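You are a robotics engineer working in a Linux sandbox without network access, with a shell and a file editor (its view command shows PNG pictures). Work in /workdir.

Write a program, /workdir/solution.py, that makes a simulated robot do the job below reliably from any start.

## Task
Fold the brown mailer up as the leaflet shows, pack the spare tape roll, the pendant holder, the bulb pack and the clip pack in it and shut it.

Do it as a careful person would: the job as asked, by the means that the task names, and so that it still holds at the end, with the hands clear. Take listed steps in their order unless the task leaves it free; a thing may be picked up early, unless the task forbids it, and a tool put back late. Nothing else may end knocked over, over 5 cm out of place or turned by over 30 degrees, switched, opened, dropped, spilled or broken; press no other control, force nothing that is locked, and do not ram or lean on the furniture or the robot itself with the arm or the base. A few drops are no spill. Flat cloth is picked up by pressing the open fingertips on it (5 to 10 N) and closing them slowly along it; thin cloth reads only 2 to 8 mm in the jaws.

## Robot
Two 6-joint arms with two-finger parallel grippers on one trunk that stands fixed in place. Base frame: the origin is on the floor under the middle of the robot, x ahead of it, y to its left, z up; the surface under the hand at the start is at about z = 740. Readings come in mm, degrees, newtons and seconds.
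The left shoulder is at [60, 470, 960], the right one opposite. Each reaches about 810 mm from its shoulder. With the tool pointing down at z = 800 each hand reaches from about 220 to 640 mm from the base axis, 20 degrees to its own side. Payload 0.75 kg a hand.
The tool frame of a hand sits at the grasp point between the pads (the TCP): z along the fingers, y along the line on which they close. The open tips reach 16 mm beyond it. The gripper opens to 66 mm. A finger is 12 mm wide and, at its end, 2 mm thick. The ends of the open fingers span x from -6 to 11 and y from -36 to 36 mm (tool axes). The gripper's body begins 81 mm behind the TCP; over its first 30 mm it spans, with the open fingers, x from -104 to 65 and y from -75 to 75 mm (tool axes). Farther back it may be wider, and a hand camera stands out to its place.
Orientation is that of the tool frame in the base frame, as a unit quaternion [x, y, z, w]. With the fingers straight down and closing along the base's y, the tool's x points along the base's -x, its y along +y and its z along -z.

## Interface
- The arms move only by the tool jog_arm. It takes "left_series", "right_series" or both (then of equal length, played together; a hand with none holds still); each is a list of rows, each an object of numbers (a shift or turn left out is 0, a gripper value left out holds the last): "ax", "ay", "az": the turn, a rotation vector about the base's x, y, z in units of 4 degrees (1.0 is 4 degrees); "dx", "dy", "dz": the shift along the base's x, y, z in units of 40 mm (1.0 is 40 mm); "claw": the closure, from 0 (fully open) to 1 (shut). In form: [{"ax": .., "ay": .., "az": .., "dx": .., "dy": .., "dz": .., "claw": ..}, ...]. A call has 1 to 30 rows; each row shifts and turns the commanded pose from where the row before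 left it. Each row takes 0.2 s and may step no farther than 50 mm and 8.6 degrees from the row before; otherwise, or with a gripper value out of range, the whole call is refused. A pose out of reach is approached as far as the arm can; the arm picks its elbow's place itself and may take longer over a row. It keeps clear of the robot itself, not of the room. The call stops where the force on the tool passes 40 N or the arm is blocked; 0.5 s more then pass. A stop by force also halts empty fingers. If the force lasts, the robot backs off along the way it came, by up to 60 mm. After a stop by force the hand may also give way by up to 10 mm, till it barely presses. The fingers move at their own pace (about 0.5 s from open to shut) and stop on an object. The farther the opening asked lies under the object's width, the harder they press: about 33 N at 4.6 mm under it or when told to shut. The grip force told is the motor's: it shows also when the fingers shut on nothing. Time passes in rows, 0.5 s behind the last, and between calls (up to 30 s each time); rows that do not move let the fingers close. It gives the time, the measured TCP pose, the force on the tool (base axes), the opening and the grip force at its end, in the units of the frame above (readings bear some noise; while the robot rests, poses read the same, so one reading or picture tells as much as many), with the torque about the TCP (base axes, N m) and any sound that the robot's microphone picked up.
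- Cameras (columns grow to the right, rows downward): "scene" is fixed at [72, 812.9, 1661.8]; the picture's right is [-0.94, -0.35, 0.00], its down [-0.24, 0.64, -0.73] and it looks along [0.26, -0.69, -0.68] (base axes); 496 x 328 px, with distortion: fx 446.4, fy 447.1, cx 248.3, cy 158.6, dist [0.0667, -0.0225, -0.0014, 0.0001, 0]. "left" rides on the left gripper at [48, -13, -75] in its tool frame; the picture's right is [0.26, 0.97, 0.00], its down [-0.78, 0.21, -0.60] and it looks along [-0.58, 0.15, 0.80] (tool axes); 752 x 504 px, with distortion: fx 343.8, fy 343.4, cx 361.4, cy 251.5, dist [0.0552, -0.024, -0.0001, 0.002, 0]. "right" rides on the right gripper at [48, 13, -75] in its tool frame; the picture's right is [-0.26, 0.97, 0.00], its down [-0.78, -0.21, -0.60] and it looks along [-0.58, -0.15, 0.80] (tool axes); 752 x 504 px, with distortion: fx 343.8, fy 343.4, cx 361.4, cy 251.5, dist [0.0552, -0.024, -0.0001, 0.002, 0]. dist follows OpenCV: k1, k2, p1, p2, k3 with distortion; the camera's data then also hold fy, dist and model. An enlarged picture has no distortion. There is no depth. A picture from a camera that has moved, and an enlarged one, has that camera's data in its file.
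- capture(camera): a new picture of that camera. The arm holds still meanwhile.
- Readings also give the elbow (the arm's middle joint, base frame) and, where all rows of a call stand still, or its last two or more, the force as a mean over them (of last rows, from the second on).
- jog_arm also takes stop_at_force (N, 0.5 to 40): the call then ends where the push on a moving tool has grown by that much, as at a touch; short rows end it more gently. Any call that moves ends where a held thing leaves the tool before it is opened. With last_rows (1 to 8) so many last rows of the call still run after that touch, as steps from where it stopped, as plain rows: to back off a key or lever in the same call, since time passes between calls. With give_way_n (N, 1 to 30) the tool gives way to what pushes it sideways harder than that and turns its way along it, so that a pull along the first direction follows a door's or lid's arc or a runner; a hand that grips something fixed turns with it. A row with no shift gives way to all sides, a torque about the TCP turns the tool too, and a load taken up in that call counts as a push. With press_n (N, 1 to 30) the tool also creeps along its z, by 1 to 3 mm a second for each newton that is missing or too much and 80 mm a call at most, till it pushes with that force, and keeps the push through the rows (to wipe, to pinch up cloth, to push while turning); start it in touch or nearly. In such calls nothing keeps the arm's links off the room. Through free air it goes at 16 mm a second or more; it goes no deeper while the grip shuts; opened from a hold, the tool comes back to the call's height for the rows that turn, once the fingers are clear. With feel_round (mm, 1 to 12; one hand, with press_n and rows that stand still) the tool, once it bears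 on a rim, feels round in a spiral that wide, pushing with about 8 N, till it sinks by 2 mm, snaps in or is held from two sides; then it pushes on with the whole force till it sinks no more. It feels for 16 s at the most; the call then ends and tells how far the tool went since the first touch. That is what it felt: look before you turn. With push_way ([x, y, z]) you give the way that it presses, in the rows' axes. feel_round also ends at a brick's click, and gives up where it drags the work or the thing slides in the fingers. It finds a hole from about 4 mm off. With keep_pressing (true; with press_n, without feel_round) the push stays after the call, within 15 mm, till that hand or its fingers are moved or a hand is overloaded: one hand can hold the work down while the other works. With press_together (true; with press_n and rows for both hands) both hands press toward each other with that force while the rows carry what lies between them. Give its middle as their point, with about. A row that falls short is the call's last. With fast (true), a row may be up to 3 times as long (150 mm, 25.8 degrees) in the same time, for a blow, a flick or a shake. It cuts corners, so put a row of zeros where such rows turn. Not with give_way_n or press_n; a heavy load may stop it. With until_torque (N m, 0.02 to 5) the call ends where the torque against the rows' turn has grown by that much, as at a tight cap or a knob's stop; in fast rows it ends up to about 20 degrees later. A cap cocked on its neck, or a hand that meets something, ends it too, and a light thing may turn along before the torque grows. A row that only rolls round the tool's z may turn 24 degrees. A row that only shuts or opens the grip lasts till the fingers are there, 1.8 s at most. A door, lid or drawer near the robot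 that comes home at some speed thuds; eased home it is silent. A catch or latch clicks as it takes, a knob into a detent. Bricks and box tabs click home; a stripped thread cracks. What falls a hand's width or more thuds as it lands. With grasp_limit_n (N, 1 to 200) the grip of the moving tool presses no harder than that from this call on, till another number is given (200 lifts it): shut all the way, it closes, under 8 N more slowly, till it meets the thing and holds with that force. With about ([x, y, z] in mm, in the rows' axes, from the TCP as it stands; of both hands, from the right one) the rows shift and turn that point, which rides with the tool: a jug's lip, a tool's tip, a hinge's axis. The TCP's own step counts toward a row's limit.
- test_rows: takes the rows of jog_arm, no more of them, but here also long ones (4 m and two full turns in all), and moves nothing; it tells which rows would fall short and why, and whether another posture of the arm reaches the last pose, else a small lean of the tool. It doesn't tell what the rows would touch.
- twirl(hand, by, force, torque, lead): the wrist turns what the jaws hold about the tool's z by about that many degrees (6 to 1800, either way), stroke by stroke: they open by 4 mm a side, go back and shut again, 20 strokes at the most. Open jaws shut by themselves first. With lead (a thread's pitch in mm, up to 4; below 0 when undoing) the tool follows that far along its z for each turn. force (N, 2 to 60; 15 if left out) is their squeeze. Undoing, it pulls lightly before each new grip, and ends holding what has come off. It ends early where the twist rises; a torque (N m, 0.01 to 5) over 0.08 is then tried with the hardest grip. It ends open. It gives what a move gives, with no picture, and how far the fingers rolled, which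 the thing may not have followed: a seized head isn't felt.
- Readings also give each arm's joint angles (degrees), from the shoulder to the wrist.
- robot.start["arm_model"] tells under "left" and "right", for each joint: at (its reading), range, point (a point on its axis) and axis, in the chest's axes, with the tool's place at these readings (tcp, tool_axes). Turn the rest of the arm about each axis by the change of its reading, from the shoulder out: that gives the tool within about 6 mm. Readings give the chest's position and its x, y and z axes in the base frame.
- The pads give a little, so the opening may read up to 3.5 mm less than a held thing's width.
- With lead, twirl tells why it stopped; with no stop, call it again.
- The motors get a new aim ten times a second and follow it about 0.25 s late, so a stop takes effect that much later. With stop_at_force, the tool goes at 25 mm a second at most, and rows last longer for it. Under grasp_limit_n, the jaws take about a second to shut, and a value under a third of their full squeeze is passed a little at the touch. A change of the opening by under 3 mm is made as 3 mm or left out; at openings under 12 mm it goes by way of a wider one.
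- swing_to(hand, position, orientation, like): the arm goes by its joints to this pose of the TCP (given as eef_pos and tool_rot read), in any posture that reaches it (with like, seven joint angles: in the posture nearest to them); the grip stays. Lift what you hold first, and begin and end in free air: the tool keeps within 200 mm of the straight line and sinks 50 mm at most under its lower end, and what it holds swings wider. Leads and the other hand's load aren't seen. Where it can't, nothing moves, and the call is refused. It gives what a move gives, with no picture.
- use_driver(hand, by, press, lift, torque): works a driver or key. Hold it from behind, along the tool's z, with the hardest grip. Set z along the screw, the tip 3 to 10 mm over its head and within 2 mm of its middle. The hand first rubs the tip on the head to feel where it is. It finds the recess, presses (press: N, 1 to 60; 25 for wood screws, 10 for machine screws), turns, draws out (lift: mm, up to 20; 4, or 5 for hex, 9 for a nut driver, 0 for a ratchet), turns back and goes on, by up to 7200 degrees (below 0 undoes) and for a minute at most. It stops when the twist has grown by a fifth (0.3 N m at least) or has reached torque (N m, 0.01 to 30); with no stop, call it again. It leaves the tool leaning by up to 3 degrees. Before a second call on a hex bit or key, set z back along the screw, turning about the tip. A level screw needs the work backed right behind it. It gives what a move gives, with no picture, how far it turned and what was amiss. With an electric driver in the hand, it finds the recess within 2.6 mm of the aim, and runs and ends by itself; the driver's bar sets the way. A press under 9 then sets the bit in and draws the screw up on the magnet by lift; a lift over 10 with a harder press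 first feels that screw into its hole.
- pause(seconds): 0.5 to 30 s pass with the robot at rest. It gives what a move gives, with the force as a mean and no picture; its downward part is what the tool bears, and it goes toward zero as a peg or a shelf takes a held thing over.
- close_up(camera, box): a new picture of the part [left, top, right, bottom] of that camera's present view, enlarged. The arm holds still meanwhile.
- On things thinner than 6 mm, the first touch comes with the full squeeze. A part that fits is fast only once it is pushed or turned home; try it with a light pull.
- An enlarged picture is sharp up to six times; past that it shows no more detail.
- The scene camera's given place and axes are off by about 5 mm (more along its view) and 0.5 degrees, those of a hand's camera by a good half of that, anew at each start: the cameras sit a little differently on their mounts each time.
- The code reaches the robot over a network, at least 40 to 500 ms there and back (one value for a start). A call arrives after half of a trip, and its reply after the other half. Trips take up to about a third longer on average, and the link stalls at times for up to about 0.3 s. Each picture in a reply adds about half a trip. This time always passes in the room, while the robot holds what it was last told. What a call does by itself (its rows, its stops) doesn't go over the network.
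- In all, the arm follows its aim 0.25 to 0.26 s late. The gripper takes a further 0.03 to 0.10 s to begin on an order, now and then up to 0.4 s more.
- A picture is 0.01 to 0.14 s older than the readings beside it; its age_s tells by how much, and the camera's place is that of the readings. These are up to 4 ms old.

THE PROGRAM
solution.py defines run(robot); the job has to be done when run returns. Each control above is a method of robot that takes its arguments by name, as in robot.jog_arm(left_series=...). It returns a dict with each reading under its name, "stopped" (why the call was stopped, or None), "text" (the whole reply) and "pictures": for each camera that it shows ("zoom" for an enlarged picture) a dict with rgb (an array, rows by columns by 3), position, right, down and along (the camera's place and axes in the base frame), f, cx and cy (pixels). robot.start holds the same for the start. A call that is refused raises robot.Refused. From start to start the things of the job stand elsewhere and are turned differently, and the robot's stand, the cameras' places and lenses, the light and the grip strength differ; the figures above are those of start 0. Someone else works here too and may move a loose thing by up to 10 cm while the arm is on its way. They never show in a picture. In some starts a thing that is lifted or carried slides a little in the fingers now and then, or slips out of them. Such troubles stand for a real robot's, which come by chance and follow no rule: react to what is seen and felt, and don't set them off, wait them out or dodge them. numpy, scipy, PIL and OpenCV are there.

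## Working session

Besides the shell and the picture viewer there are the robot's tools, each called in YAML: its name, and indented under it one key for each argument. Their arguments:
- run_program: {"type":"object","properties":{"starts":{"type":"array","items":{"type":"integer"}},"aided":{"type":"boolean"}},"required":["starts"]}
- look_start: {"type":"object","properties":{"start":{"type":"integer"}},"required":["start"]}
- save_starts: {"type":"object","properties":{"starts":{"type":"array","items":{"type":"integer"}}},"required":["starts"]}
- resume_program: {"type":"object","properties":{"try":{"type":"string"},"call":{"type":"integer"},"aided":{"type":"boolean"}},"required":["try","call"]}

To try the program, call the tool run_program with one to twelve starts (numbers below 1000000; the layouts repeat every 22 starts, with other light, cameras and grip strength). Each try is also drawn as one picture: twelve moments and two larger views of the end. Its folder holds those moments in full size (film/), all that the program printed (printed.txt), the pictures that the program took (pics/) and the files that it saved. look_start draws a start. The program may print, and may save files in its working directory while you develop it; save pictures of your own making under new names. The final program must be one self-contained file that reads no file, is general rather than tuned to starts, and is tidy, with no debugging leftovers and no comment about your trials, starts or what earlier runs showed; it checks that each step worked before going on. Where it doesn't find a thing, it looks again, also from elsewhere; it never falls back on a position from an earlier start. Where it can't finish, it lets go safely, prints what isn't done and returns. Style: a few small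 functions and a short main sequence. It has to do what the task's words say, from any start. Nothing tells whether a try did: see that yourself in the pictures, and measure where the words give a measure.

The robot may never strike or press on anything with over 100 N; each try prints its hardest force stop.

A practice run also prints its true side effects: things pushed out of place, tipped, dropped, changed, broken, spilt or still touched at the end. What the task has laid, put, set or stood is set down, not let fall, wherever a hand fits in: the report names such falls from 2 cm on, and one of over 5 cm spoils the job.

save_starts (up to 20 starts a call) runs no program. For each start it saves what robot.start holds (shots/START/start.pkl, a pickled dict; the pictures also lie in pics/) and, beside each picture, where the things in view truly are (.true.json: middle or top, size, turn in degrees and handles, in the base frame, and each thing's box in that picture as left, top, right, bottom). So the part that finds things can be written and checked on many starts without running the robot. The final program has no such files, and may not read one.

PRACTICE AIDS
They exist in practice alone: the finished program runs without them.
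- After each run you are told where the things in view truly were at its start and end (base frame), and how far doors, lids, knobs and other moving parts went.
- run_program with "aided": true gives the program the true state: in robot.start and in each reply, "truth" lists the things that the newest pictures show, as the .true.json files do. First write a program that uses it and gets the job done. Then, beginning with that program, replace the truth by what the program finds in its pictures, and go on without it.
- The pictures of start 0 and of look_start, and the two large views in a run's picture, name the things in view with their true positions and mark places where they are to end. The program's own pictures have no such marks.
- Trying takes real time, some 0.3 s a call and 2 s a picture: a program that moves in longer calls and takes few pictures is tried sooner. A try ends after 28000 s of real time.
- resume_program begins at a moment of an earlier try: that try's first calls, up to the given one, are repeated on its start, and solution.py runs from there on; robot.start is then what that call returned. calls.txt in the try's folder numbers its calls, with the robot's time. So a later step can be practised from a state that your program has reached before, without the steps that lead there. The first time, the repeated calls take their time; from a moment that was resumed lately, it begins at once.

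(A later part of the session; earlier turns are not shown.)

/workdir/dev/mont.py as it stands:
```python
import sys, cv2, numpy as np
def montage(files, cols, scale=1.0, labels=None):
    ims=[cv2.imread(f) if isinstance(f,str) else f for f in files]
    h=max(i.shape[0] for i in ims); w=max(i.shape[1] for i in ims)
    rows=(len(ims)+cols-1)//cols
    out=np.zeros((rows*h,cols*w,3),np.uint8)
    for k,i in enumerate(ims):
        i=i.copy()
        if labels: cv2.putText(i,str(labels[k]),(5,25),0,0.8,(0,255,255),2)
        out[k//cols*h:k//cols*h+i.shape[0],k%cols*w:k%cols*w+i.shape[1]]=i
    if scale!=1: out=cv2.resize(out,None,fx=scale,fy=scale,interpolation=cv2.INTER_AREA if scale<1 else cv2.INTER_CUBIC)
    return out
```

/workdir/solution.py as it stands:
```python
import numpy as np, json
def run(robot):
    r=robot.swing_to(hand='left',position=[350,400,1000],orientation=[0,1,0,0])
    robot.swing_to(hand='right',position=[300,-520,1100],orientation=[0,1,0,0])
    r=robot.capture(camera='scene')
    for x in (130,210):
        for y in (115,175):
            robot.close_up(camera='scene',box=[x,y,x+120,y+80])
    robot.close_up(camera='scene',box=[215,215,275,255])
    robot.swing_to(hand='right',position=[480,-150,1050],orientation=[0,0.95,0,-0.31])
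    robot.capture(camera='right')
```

```bash
cd /workdir; cat runs/005_start4/pics/004_zoom.json; echo; cat > dev/cam.py <<'EOF'
import json,cv2,numpy as np
def load(p):
    d=json.load(open(p.replace('.png','.json'))); d['rgb']=cv2.imread(p)[:,:,::-1].copy()
    for k in ('position','right','down','along'): d[k]=np.array(d[k],float)
    return d
def project(d,P):
    P=np.asarray(P,float)-d['position']
    z=P@d['along']; x=P@d['right']/z; y=P@d['down']/z
    k=d.get('dist')
    if k is not None:
        r2=x*x+y*y; g=1+k[0]*r2+k[1]*r2*r2
        x,y=x*g+2*k[2]*x*y+k[3]*(r2+2*x*x), y*g+k[2]*(r2+2*y*y)+2*k[3]*x*y
    return np.stack([d['f']*x+d['cx'],d.get('fy',d['f'])*y+d['cy']],-1)
EOF
python3 -c "
import sys,glob; sys.path.insert(0,'dev')
from cam import *
S=3
u,v=np.meshgrid(np.arange(290,-140,-1/S),np.arange(235,-235,-1/S),indexing='ij')
a=np.radians(4.7);P=np.stack([377+u*np.cos(a)-v*np.sin(a),-141.7+u*np.sin(a)+v*np.cos(a),u*0+743],-1)
out=np.zeros(u.shape+(3,),np.uint8)
for f in sorted(glob.glob('runs/005_start4/pics/*zoom.png'))[:4]:
    d=load(f);q=project(d,P).astype(np.float32)
    im=cv2.remap(d['rgb'],q[...,0],q[...,1],cv2.INTER_CUBIC)
    m=(q[...,0]>2)&(q[...,0]<493)&(q[...,1]>2)&(q[...,1]<d['rgb'].shape[0]-3)
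    out[m]=im[m]
cv2.imwrite('v/top.png',out[:,:,::-1])
o=out[:,:,::-1].copy()
for k in range(-120,290,20):
    y=int((290-k)*S); cv2.line(o,(0,y),(20,y),(255,255,255)); cv2.putText(o,str(k),(22,y+4),0,.45,(255,255,255))
for k in range(-220,230,20):
    x=int((235-k)*S); cv2.line(o,(x,0),(x,20),(255,255,255)); cv2.putText(o,str(k),(x-12,34),0,.45,(255,255,255))
cv2.imwrite('v/a.png',o)
"
```

```text
{"position": [77.1, -734.3, 1347.5], "right": [0.8207, -0.5714, 0.0], "down": [-0.3636, -0.5222, -0.7715], "along": [0.4408, 0.6331, -0.6363], "f": 1602.5, "cx": 483.3, "cy": 176.5, "age_s": 0.031}
```

View /workdir/v/a.png

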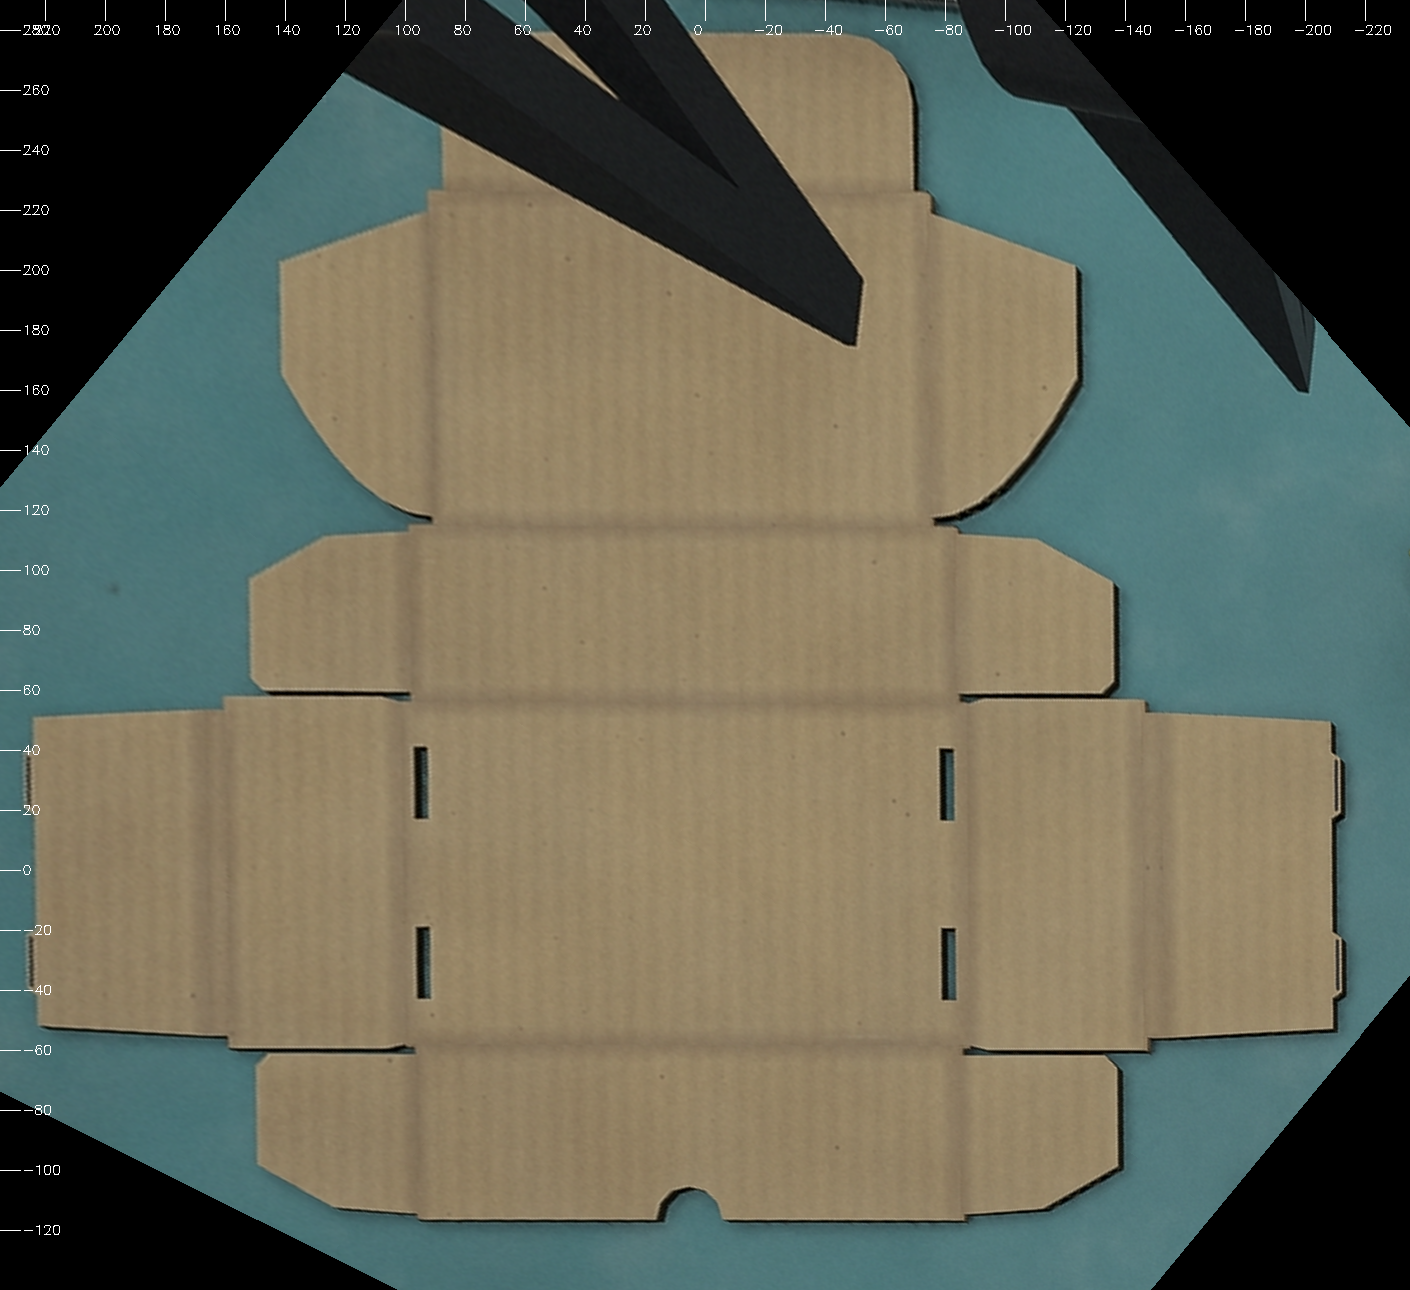

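View /workdir/runs/005_start4/pics/008_zoom.png

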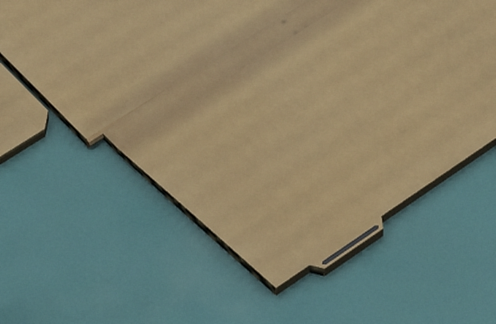

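```bash
cd /workdir
cat > dev/base.py <<'EOF'
import numpy as np, cv2, json, pickle
from scipy.spatial.transform import Rotation as Rot
from scipy.optimize import least_squares

def unit(v):
    v=np.asarray(v,float); return v/np.linalg.norm(v)
def rotv(v): return Rot.from_rotvec(v).as_matrix()
def logr(R): return Rot.from_matrix(R).as_rotvec()
def rot(axis,deg): return rotv(unit(axis)*np.radians(deg))
X,Y,Z=np.eye(3)
def frame(z,x):
    z=unit(z); x=unit(np.asarray(x,float)-np.dot(x,z)*z)
    return np.column_stack([x,np.cross(z,x),z])
def aim(az,tilt,roll=0):
    """tool pointing down, leaning by tilt towards azimuth az; roll 0: camera on the lower/near side"""
    return rot(Z,az)@rot(Y,-tilt)@np.diag([-1.,1,-1])@rot(Z,roll)

class Chain:
    def __init__(s,m,chest):
        k=[0,1,3,4,5,6]
        s.at=np.array(m['at'])[k]; s.rng=np.array(m['range'])[k]
        s.pt=np.array(m['point'])[k]+chest; s.ax=np.array([unit(m['axis'][i]) for i in k])
        s.tcp=np.array(m['tcp'])+chest
        u,_,v=np.linalg.svd(np.array(m['tool_axes']).T); s.R=u@v
    def fk(s,q):
        R=np.eye(3); t=np.zeros(3); pts=[]; axs=[]
        for p,a,Ri in zip(s.pt,s.ax,rotv(s.ax*np.radians(q-s.at)[:,None])):
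            pts.append(R@p+t); axs.append(R@a)
            t=t+R@(p-Ri@p); R=R@Ri
        return R@s.tcp+t,R@s.R,np.array(pts),np.array(axs)
    def jac(s,q):
        p,R,pts,axs=s.fk(q)
        return p,R,np.vstack([np.cross(axs,p-pts).T,axs.T])
    def ik(s,p,R,q,n=30):
        q=np.array(q,float)
        for _ in range(n):
            p0,R0,J=s.jac(q); W=np.r_[1,1,1,200,200,200]
            e=np.r_[p-p0,logr(R@R0.T)]*W
            if np.linalg.norm(e)<0.05: break
            J=J*W[:,None]; d=np.linalg.solve(J.T@J+25*np.eye(6),J.T@e)
            d*=min(1,0.35/np.abs(d).max())
            q=np.clip(q+np.degrees(d),s.rng[:,0],s.rng[:,1])
        return q,np.linalg.norm(e)
EOF
cat > dev/exp1.py <<'EOF'
LOG=[]
def run(robot):
    st=robot.start
    def rec(tag,r):
        LOG.append((tag,{k:v for k,v in r.items() if k not in('pictures',)}))
        return r
    rec('start',st)
    rng=np.random.default_rng(1)
    M=[t for t in st['truth'] if t['name']=='brown mailer'][0]; c=np.array(M['centre'])
    def qq(r,h): return np.array(r[h+'_joint angles'])[[0,1,3,4,5,6]]
    for h,sg,o in (('left',1,'right'),('right',-1,'left')):
        ch=Chain(st['arm_model'][h],np.array(st['chest position']))
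        rec('park',robot.swing_to(hand=o,position=[330,-sg*430,1000],orientation=[0,1,0,0]))
        r=rec('home',robot.swing_to(hand=h,position=[330,sg*200,1000],orientation=[0,1,0,0]))
        n=0
        while n<16:
            az=-sg*rng.uniform(10,110); tilt=rng.uniform(0,55); roll=rng.choice([0,90,-90,180])+rng.uniform(-25,25)
            R=aim(az,tilt,roll)
            look=R@unit([-0.25,0,1])
            if look[2]>-0.6: continue
            p=c+np.r_[rng.uniform(-50,50,2),0]+look/look[2]*rng.uniform(90,170)
            q,e=ch.ik(p,R,qq(r,h),60)
            if e>1 or np.abs(q[3])>100 or abs(q[5])>165: continue
            try: r=robot.swing_to(hand=h,position=p.tolist(),orientation=Rot.from_matrix(R).as_quat().tolist(),like=list(q[:2])+[0]+list(q[2:]))
            except robot.Refused as ex: print(ex); continue
            rec(('swing',h,p,R),r)
            if n==8: r=rec('close',robot.jog_arm(**{h+'_series':[{'claw':1}]}))
            if n%4==0:
                for k in range(2): r=rec('zero',robot.jog_arm(**{h+'_series':[{}]*2}))
            r=rec(('cap',h),robot.capture(camera=h)); n+=1
    pickle.dump(LOG,open('log.pkl','wb'))
EOF
cat dev/base.py dev/exp1.py > solution.py
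```

```text
(no output)
```

run_program:
  starts: [21,12]
  aided: true

```text
start 21: the program crashed; ended at 7 s after 6 calls; force stops 0; side effects: none; picture: runs/006_start21/film.png
truly, at the start (base frame, mm): brown mailer middle [332.0, 23.0, 741.0], turned -88.0 degrees; spare tape roll middle [372.0, 321.0, 748.0], turned 73.0 degrees; brown mailer inside top [336.0, 23.0, 743.0], turned -88.0 degrees; pendant holder middle [460.0, 289.0, 756.0], turned -75.0 degrees; bulb pack middle [328.0, -321.0, 755.0], turned -71.0 degrees; clip pack middle [422.0, -297.0, 751.0], turned -90.0 degrees; brown mailer left outer wall middle [328.0, 145.0, 741.0], turned to -0.0 degrees (shut 90.0, open 0.0); brown mailer left wall top middle [327.0, 178.0, 741.0], turned to 0.0 degrees (shut 90.0, open 0.0); brown mailer right inner wall middle [338.0, -164.0, 741.0], turned to 0.0 degrees (shut 90.0, open 0.0); brown mailer right wall top middle [337.0, -132.0, 741.0], turned to 0.0 degrees (shut 90.0, open 0.0); brown mailer left inner wall middle [326.0, 209.0, 741.0], turned to 0.0 degrees (shut 90.0, open 0.0); brown mailer right outer wall middle [336.0, -100.0, 741.0], turned to -0.0 degrees (shut 90.0, open 0.0); brown mailer left front ear middle [244.0, 135.0, 741.0], turned to -0.0 degrees (shut 90.0, open 0.0); brown mailer left back ear middle [413.0, 140.0, 741.0], turned to 0.0 degrees (shut 90.0, open 0.0); brown mailer right front ear middle [252.0, -95.0, 741.0], turned to -0.0 degrees (shut 90.0, open 0.0); brown mailer right back ear middle [420.0, -89.0, 741.0], turned to 0.0 degrees (shut 90.0, open 0.0)
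truly, at the end (base frame, mm): brown mailer middle [332.0, 23.0, 741.0], turned -88.0 degrees; spare tape roll middle [372.0, 321.0, 748.0], turned 73.0 degrees; brown mailer inside top [336.0, 23.0, 743.0], turned -88.0 degrees; pendant holder middle [460.0, 289.0, 756.0], turned -75.0 degrees; bulb pack middle [328.0, -321.0, 755.0], turned -71.0 degrees; clip pack middle [422.0, -297.0, 751.0], turned -90.0 degrees; brown mailer front wall middle [247.0, 20.0, 741.0], turned to 0.0 degrees (shut 90.0, open 0.0); brown mailer left front ear middle [244.0, 135.0, 741.0], turned to -0.0 degrees (shut 90.0, open 0.0); brown mailer left outer wall middle [328.0, 145.0, 741.0], turned to -0.0 degrees (shut 90.0, open 0.0); brown mailer left wall top middle [327.0, 178.0, 741.0], turned to 0.0 degrees (shut 90.0, open 0.0); brown mailer left inner wall middle [326.0, 209.0, 741.0], turned to 0.0 degrees (shut 90.0, open 0.0); brown mailer back wall middle [418.0, 25.0, 741.0], turned to -0.0 degrees (shut 90.0, open 0.0); brown mailer left back ear middle [413.0, 140.0, 741.0], turned to 0.0 degrees (shut 90.0, open 0.0); brown mailer right front ear middle [252.0, -95.0, 741.0], turned to -0.0 degrees (shut 90.0, open 0.0); brown mailer right outer wall middle [336.0, -100.0, 741.0], turned to -0.0 degrees (shut 90.0, open 0.0); brown mailer right wall top middle [337.0, -132.0, 741.0], turned to 0.0 degrees (shut 90.0, open 0.0)
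truly, parts that move: brown mailer left outer wall turns from 90 (shut) to 0 (open) degrees: -0 at the start, -0 to -0 on the way, -0 at the end; brown mailer left wall top turns from 90 (shut) to 0 (open) degrees: 0 at the start, 0 to 0 on the way, 0 at the end; brown mailer right inner wall turns from 90 (shut) to 0 (open) degrees: 0 at the start, 0 to 0 on the way, 0 at the end; brown mailer right wall top turns from 90 (shut) to 0 (open) degrees: 0 at the start, 0 to 0 on the way, 0 at the end; brown mailer left inner wall turns from 90 (shut) to 0 (open) degrees: 0 at the start, 0 to 0 on the way, 0 at the end; brown mailer right outer wall turns from 90 (shut) to 0 (open) degrees: -0 at the start, -0 to -0 on the way, -0 at the end; brown mailer left front ear turns from 90 (shut) to 0 (open) degrees: -0 at the start, -0 to -0 on the way, -0 at the end; brown mailer left back ear turns from 90 (shut) to 0 (open) degrees: 0 at the start, 0 to 0 on the way, 0 at the end
Traceback (most recent call last):
  File "solution.py", line 65, in run
    q,e=ch.ik(p,R,qq(r,h),60)
                  ~~^^^^^
  File "solution.py", line 53, in qq
    def qq(r,h): return np.array(r[h+'_joint angles'])[[0,1,3,4,5,6]]
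                                 ~^^^^^^^^^^^^^^^^^^^
KeyError: 'left_joint angles'

start 12: the program crashed; ended at 9 s after 6 calls; force stops 0; side effects: none; picture: runs/006_start12/film.png
truly, at the start (base frame, mm): brown mailer middle [327.0, -6.0, 741.0], turned -95.0 degrees; spare tape roll middle [378.0, 311.0, 748.0], turned 45.0 degrees; brown mailer inside top [331.0, -7.0, 743.0], turned -95.0 degrees; pendant holder middle [467.0, 268.0, 756.0], turned -91.0 degrees; bulb pack middle [318.0, -304.0, 755.0], turned -64.0 degrees; clip pack middle [446.0, -303.0, 751.0], turned -118.0 degrees; brown mailer right back ear middle [402.0, -128.0, 741.0], turned to 0.0 degrees (shut 90.0, open 0.0); brown mailer right wall top middle [315.0, -161.0, 741.0], turned to 0.0 degrees (shut 90.0, open 0.0); brown mailer right inner wall middle [312.0, -192.0, 741.0], turned to 0.0 degrees (shut 90.0, open 0.0); brown mailer right outer wall middle [317.0, -128.0, 741.0], turned to -0.0 degrees (shut 90.0, open 0.0); brown mailer left inner wall middle [342.0, 180.0, 741.0], turned to 0.0 degrees (shut 90.0, open 0.0); brown mailer left wall top middle [340.0, 148.0, 741.0], turned to 0.0 degrees (shut 90.0, open 0.0); brown mailer right lid wing middle [489.0, -123.0, 741.0], turned to 0.0 degrees (shut 90.0, open 0.0); brown mailer left outer wall middle [337.0, 116.0, 741.0], turned to -0.0 degrees (shut 90.0, open 0.0); brown mailer left back ear middle [420.0, 101.0, 741.0], turned to 0.0 degrees (shut 90.0, open 0.0); brown mailer right front ear middle [234.0, -114.0, 741.0], turned to -0.0 degrees (shut 90.0, open 0.0)
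truly, at the end (base frame, mm): brown mailer middle [327.0, -6.0, 741.0], turned -95.0 degrees; spare tape roll middle [378.0, 311.0, 748.0], turned 45.0 degrees; brown mailer inside top [331.0, -7.0, 743.0], turned -95.0 degrees; pendant holder middle [467.0, 268.0, 756.0], turned -91.0 degrees; bulb pack middle [318.0, -304.0, 755.0], turned -64.0 degrees; clip pack middle [446.0, -303.0, 751.0], turned -118.0 degrees; brown mailer front wall middle [242.0, 1.0, 741.0], turned to 0.0 degrees (shut 90.0, open 0.0); brown mailer left front ear middle [253.0, 115.0, 741.0], turned to -0.0 degrees (shut 90.0, open 0.0); brown mailer left outer wall middle [337.0, 116.0, 741.0], turned to -0.0 degrees (shut 90.0, open 0.0); brown mailer left wall top middle [340.0, 148.0, 741.0], turned to 0.0 degrees (shut 90.0, open 0.0); brown mailer left inner wall middle [342.0, 180.0, 741.0], turned to 0.0 degrees (shut 90.0, open 0.0); brown mailer left back ear middle [420.0, 101.0, 741.0], turned to 0.0 degrees (shut 90.0, open 0.0); brown mailer back wall middle [413.0, -13.0, 741.0], turned to -0.0 degrees (shut 90.0, open 0.0); brown mailer right outer wall middle [317.0, -128.0, 741.0], turned to -0.0 degrees (shut 90.0, open 0.0); brown mailer right wall top middle [315.0, -161.0, 741.0], turned to 0.0 degrees (shut 90.0, open 0.0); brown mailer right back ear middle [402.0, -128.0, 741.0], turned to 0.0 degrees (shut 90.0, open 0.0)
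truly, parts that move: brown mailer right back ear turns from 90 (shut) to 0 (open) degrees: 0 at the start, 0 to 0 on the way, 0 at the end; brown mailer right wall top turns from 90 (shut) to 0 (open) degrees: 0 at the start, 0 to 0 on the way, 0 at the end; brown mailer right inner wall turns from 90 (shut) to 0 (open) degrees: 0 at the start, 0 to 0 on the way, 0 at the end; brown mailer right outer wall turns from 90 (shut) to 0 (open) degrees: -0 at the start, -0 to -0 on the way, -0 at the end; brown mailer left inner wall turns from 90 (shut) to 0 (open) degrees: 0 at the start, 0 to 0 on the way, 0 at the end; brown mailer left wall top turns from 90 (shut) to 0 (open) degrees: 0 at the start, 0 to 0 on the way, 0 at the end; brown mailer right lid wing turns from 90 (shut) to 0 (open) degrees: 0 at the start, 0 to 0 on the way, 0 at the end; brown mailer left outer wall turns from 90 (shut) to 0 (open) degrees: -0 at the start, -0 to -0 on the way, -0 at the end
Traceback (most recent call last):
  File "solution.py", line 65, in run
    q,e=ch.ik(p,R,qq(r,h),60)
                  ~~^^^^^
  File "solution.py", line 53, in qq
    def qq(r,h): return np.array(r[h+'_joint angles'])[[0,1,3,4,5,6]]
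                                 ~^^^^^^^^^^^^^^^^^^^
KeyError: 'left_joint angles'
```

```bash
cd /workdir; sed -i "s/r=rec(('cap',h),robot.capture(camera=h))/rec(('cap',h),robot.capture(camera=h))/" dev/exp1.py; cat dev/base.py dev/exp1.py > solution.py
```

```text
(no output)
```

run_program:
  starts: [21,12]
  aided: true

```text
start 21: the program ran to its end; ended at 90 s after 88 calls; force stops 0; side effects: none; picture: runs/007_start21/film.png
truly, at the start (base frame, mm): brown mailer middle [332.0, 23.0, 741.0], turned -88.0 degrees; spare tape roll middle [372.0, 321.0, 748.0], turned 73.0 degrees; brown mailer inside top [336.0, 23.0, 743.0], turned -88.0 degrees; pendant holder middle [460.0, 289.0, 756.0], turned -75.0 degrees; bulb pack middle [328.0, -321.0, 755.0], turned -71.0 degrees; clip pack middle [422.0, -297.0, 751.0], turned -90.0 degrees; brown mailer left outer wall middle [328.0, 145.0, 741.0], turned to -0.0 degrees (shut 90.0, open 0.0); brown mailer left wall top middle [327.0, 178.0, 741.0], turned to 0.0 degrees (shut 90.0, open 0.0); brown mailer right inner wall middle [338.0, -164.0, 741.0], turned to 0.0 degrees (shut 90.0, open 0.0); brown mailer right wall top middle [337.0, -132.0, 741.0], turned to 0.0 degrees (shut 90.0, open 0.0); brown mailer left inner wall middle [326.0, 209.0, 741.0], turned to 0.0 degrees (shut 90.0, open 0.0); brown mailer right outer wall middle [336.0, -100.0, 741.0], turned to -0.0 degrees (shut 90.0, open 0.0); brown mailer left front ear middle [244.0, 135.0, 741.0], turned to -0.0 degrees (shut 90.0, open 0.0); brown mailer left back ear middle [413.0, 140.0, 741.0], turned to 0.0 degrees (shut 90.0, open 0.0); brown mailer right front ear middle [252.0, -95.0, 741.0],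 turned to -0.0 degrees (shut 90.0, open 0.0); brown mailer right back ear middle [420.0, -89.0, 741.0], turned to 0.0 degrees (shut 90.0, open 0.0)
truly, at the end (base frame, mm): brown mailer middle [332.0, 23.0, 741.0], turned -88.0 degrees; spare tape roll middle [372.0, 321.0, 748.0], turned 73.0 degrees; brown mailer inside top [336.0, 23.0, 743.0], turned -88.0 degrees; pendant holder middle [460.0, 289.0, 756.0], turned -75.0 degrees; bulb pack middle [328.0, -321.0, 755.0], turned -71.0 degrees; clip pack middle [422.0, -297.0, 751.0], turned -90.0 degrees; brown mailer front wall middle [247.0, 20.0, 741.0], turned to 0.0 degrees (shut 90.0, open 0.0); brown mailer left front ear middle [244.0, 135.0, 741.0], turned to -0.0 degrees (shut 90.0, open 0.0); brown mailer left outer wall middle [328.0, 145.0, 741.0], turned to -0.0 degrees (shut 90.0, open 0.0); brown mailer left wall top middle [327.0, 178.0, 741.0], turned to 0.0 degrees (shut 90.0, open 0.0); brown mailer left inner wall middle [326.0, 209.0, 741.0], turned to 0.0 degrees (shut 90.0, open 0.0); brown mailer back wall middle [418.0, 25.0, 741.0], turned to -0.0 degrees (shut 90.0, open 0.0); brown mailer right front ear middle [252.0, -95.0, 741.0], turned to -0.0 degrees (shut 90.0, open 0.0); brown mailer left back ear middle [413.0, 140.0, 741.0], turned to 0.0 degrees (shut 90.0, open 0.0); brown mailer right outer wall middle [336.0, -100.0, 741.0], turned to -0.0 degrees (shut 90.0, open 0.0); brown mailer right wall top middle [337.0, -132.0, 741.0], turned to 0.0 degrees (shut 90.0, open 0.0)
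truly, parts that move: brown mailer left outer wall turns from 90 (shut) to 0 (open) degrees: -0 at the start, -0 to -0 on the way, -0 at the end; brown mailer left wall top turns from 90 (shut) to 0 (open) degrees: 0 at the start, 0 to 0 on the way, 0 at the end; brown mailer right inner wall turns from 90 (shut) to 0 (open) degrees: 0 at the start, 0 to 0 on the way, 0 at the end; brown mailer right wall top turns from 90 (shut) to 0 (open) degrees: 0 at the start, 0 to 0 on the way, 0 at the end; brown mailer left inner wall turns from 90 (shut) to 0 (open) degrees: 0 at the start, 0 to 0 on the way, 0 at the end; brown mailer right outer wall turns from 90 (shut) to 0 (open) degrees: -0 at the start, -0 to -0 on the way, -0 at the end; brown mailer left front ear turns from 90 (shut) to 0 (open) degrees: -0 at the start, -0 to -0 on the way, -0 at the end; brown mailer left back ear turns from 90 (shut) to 0 (open) degrees: 0 at the start, 0 to 0 on the way, 0 at the end
it found no way there; nothing moved
it found no way there; nothing moved

start 12: the program ran to its end; ended at 127 s after 88 calls; force stops 0; side effects: none; picture: runs/007_start12/film.png
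truly, at the start (base frame, mm): brown mailer middle [327.0, -6.0, 741.0], turned -95.0 degrees; spare tape roll middle [378.0, 311.0, 748.0], turned 45.0 degrees; brown mailer inside top [331.0, -7.0, 743.0], turned -95.0 degrees; pendant holder middle [467.0, 268.0, 756.0], turned -91.0 degrees; bulb pack middle [318.0, -304.0, 755.0], turned -64.0 degrees; clip pack middle [446.0, -303.0, 751.0], turned -118.0 degrees; brown mailer right back ear middle [402.0, -128.0, 741.0], turned to 0.0 degrees (shut 90.0, open 0.0); brown mailer right wall top middle [315.0, -161.0, 741.0], turned to 0.0 degrees (shut 90.0, open 0.0); brown mailer right inner wall middle [312.0, -192.0, 741.0], turned to 0.0 degrees (shut 90.0, open 0.0); brown mailer right outer wall middle [317.0, -128.0, 741.0], turned to -0.0 degrees (shut 90.0, open 0.0); brown mailer left inner wall middle [342.0, 180.0, 741.0], turned to 0.0 degrees (shut 90.0, open 0.0); brown mailer left wall top middle [340.0, 148.0, 741.0], turned to 0.0 degrees (shut 90.0, open 0.0); brown mailer right lid wing middle [489.0, -123.0, 741.0], turned to 0.0 degrees (shut 90.0, open 0.0); brown mailer left outer wall middle [337.0, 116.0, 741.0], turned to -0.0 degrees (shut 90.0, open 0.0); brown mailer left back ear middle [420.0, 101.0, 741.0], turned to 0.0 degrees (shut 90.0, open 0.0); brown mailer right front ear middle [234.0, -114.0, 741.0], turned to -0.0 degrees (shut 90.0, open 0.0)
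truly, at the end (base frame, mm): brown mailer middle [327.0, -6.0, 741.0], turned -95.0 degrees; spare tape roll middle [378.0, 311.0, 748.0], turned 45.0 degrees; brown mailer inside top [331.0, -7.0, 743.0], turned -95.0 degrees; pendant holder middle [467.0, 268.0, 756.0], turned -91.0 degrees; bulb pack middle [318.0, -304.0, 755.0], turned -64.0 degrees; clip pack middle [446.0, -303.0, 751.0], turned -118.0 degrees; brown mailer right outer wall middle [317.0, -128.0, 741.0], turned to -0.0 degrees (shut 90.0, open 0.0); brown mailer right wall top middle [315.0, -161.0, 741.0], turned to 0.0 degrees (shut 90.0, open 0.0); brown mailer right front ear middle [234.0, -114.0, 741.0], turned to -0.0 degrees (shut 90.0, open 0.0); brown mailer right inner wall middle [312.0, -192.0, 741.0], turned to 0.0 degrees (shut 90.0, open 0.0); brown mailer right back ear middle [402.0, -128.0, 741.0], turned to 0.0 degrees (shut 90.0, open 0.0); brown mailer front wall middle [242.0, 1.0, 741.0], turned to 0.0 degrees (shut 90.0, open 0.0); brown mailer back wall middle [413.0, -13.0, 741.0], turned to -0.0 degrees (shut 90.0, open 0.0); brown mailer right lid wing middle [489.0, -123.0, 741.0], turned to 0.0 degrees (shut 90.0, open 0.0); brown mailer lid middle [496.0, -20.0, 741.0], turned to -0.0 degrees (shut 90.0, open 0.0); brown mailer left outer wall middle [337.0, 116.0, 741.0], turned to -0.0 degrees (shut 90.0, open 0.0)
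truly, parts that move: brown mailer right back ear turns from 90 (shut) to 0 (open) degrees: 0 at the start, 0 to 0 on the way, 0 at the end; brown mailer right wall top turns from 90 (shut) to 0 (open) degrees: 0 at the start, 0 to 0 on the way, 0 at the end; brown mailer right inner wall turns from 90 (shut) to 0 (open) degrees: 0 at the start, 0 to 0 on the way, 0 at the end; brown mailer right outer wall turns from 90 (shut) to 0 (open) degrees: -0 at the start, -0 to -0 on the way, -0 at the end; brown mailer left inner wall turns from 90 (shut) to 0 (open) degrees: 0 at the start, 0 to 0 on the way, 0 at the end; brown mailer left wall top turns from 90 (shut) to 0 (open) degrees: 0 at the start, 0 to 0 on the way, 0 at the end; brown mailer right lid wing turns from 90 (shut) to 0 (open) degrees: 0 at the start, 0 to 0 on the way, 0 at the end; brown mailer left outer wall turns from 90 (shut) to 0 (open) degrees: -0 at the start, -0 to -0 on the way, -0 at the end
it found no way there; nothing moved
it found no way there; nothing moved
```

```bash
cd /workdir; ls runs/007_start21; python3 -c "
import sys,glob,pickle; sys.path.insert(0,'dev')
from mont import *
from base import *
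f=sorted(glob.glob('runs/007_start21/pics/*_left.png'))[1:]
cv2.imwrite('v/a.png',montage(f,4,0.45))
L=pickle.load(open('runs/007_start21/log.pkl','rb'))
np.set_printoptions(precision=1,suppress=True)
for tag,r in L[3:44]:
    if tag[0]=='swing':
        h=tag[1];p,R=tag[2:]
    if tag[0]=='swing' or tag=='zero':
        print(tag if tag=='zero' else 'sw', np.array(r[h+'_eef_pos'])-p, np.degrees(logr(Rot.from_quat(r[h+'_tool_rot']).as_matrix()@R.T)), r[h+'_force'],r[h+'_joint angles'])
"
```

```text
calls.txt
film
film.png
log.pkl
pics
printed.txt
solution.py
sw [ 1.3  0.7 -0.8] [0.2 0.4 0.8] [1.3, -1.4, 2.5] [64.9, 19.6, 0.0, 113.7, -20.5, 27.2, 24.9]
zero [ 1.   0.8 -1.2] [0.3 0.4 0.8] [0.4, -1.7, 2.5] [65.0, 19.7, 0.0, 113.8, -20.6, 27.1, 24.9]
zero [ 0.8  1.2 -1.7] [0.3 0.4 0.8] [0.9, -1.3, 2.4] [65.0, 19.7, 0.0, 113.9, -20.6, 27.1, 24.9]
sw [-5.   4.9 -6.6] [ 1.1  0.4 -0.6] [-3.6, 4.2, 1.4] [54.2, 23.7, 0.0, 108.2, 33.7, 27.5, 106.4]
sw [-1.6  4.8 -7.9] [0.9 0.8 0.3] [-2.9, 8.8, -0.5] [66.8, 36.4, 0.0, 72.1, -4.4, 65.0, 97.6]
sw [ -5.    3.  -19.5] [ 1.8  1.4 -0.8] [4.4, -5.2, -2.2] [47.7, 29.0, 0.0, 104.6, 46.0, 30.0, 125.3]
sw [-2.   4.4 -6.4] [0.6 0.8 0.6] [-5.4, 7.3, 0.0] [55.0, 31.8, 0.0, 85.2, 0.3, 63.5, 10.8]
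zero [-1.6  4.  -6. ] [0.5 0.7 0.6] [-5.2, 5.9, 0.4] [55.0, 31.9, 0.0, 85.1, 0.2, 63.6, 10.7]
zero [-1.7  3.8 -5.9] [0.5 0.7 0.5] [-3.8, 6.8, -0.4] [55.0, 31.9, 0.0, 85.0, 0.2, 63.6, 10.7]
sw [ -2.5   1.1 -15.1] [1.6 1.3 0.2] [3.8, -5.8, -1.1] [53.0, 9.5, 0.0, 120.3, -1.3, 19.8, -154.2]
sw [-1.7  5.6 -5.7] [0.9 0.5 0. ] [-4.3, 5.6, 0.0] [54.0, 25.6, 0.0, 98.3, 7.0, 50.3, -36.5]
sw [-0.4  4.7 -7.1] [ 0.9  0.6 -0. ] [-2.9, 8.7, -0.8] [64.9, 35.4, 0.0, 77.4, 0.1, 68.0, 109.1]
sw [ -0.1   2.4 -15.3] [1.9 0.8 0.8] [2.4, -7.2, -1.2] [73.7, 14.3, 0.0, 108.9, -21.7, 47.8, 56.5]
zero [ -0.4   2.9 -15.4] [2.1 0.7 0.2] [1.7, -6.0, -0.9] [73.7, 14.3, 0.0, 109.1, -21.7, 47.7, 55.9]
zero [ -0.5   3.1 -15.4] [2.1 0.7 0.2] [1.4, -5.6, -0.9] [73.7, 14.2, 0.0, 109.1, -21.7, 47.7, 55.9]
sw [-4.6  4.8 -7.7] [ 1.   0.8 -0.1] [-4.4, 6.1, 1.2] [54.0, 31.1, 0.0, 90.6, 14.1, 42.7, -125.1]
sw [ -5.    2.7 -12.4] [ 0.8  1.1 -0.4] [-5.1, 5.0, -1.3] [52.6, 31.3, 0.0, 80.0, 1.9, 58.4, -97.7]
sw [ -0.5   3.2 -19.5] [ 1.9  1.2 -0.3] [5.1, -6.9, -0.9] [58.1, 25.1, 0.0, 90.1, 0.8, 58.9, -28.5]
sw [-1.2 -0.9 -1.6] [ 0.3  0.3 -0.4] [1.6, -1.6, 3.2] [33.1, 25.9, 0.0, 100.4, 43.0, 52.9, -111.0]
zero [-1.3 -0.9 -1.8] [ 0.3  0.4 -0.5] [1.5, -1.3, 2.7] [33.1, 25.9, 0.0, 100.5, 43.1, 52.9, -111.0]
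zero [-1.4 -0.7 -2.1] [ 0.3  0.4 -0.5] [1.9, -1.3, 2.3] [33.1, 25.9, 0.0, 100.5, 43.1, 52.9, -111.0]
sw [-2.2  4.  -6.3] [0.2 0.8 0.1] [-4.5, 6.4, -0.8] [49.7, 26.5, 0.0, 93.7, 11.5, 54.7, -73.4]
sw [ -0.9   4.  -16.5] [1.9 1.3 0.5] [3.8, -4.5, -2.9] [56.5, 17.9, 0.0, 116.5, -11.7, 20.9, -137.0]
sw [  0.9   1.3 -12.9] [ 1.7  0.6 -0.1] [3.5, -5.7, -2.3] [60.9, 6.4, 0.0, 117.9, 16.2, 36.1, 34.4]
```

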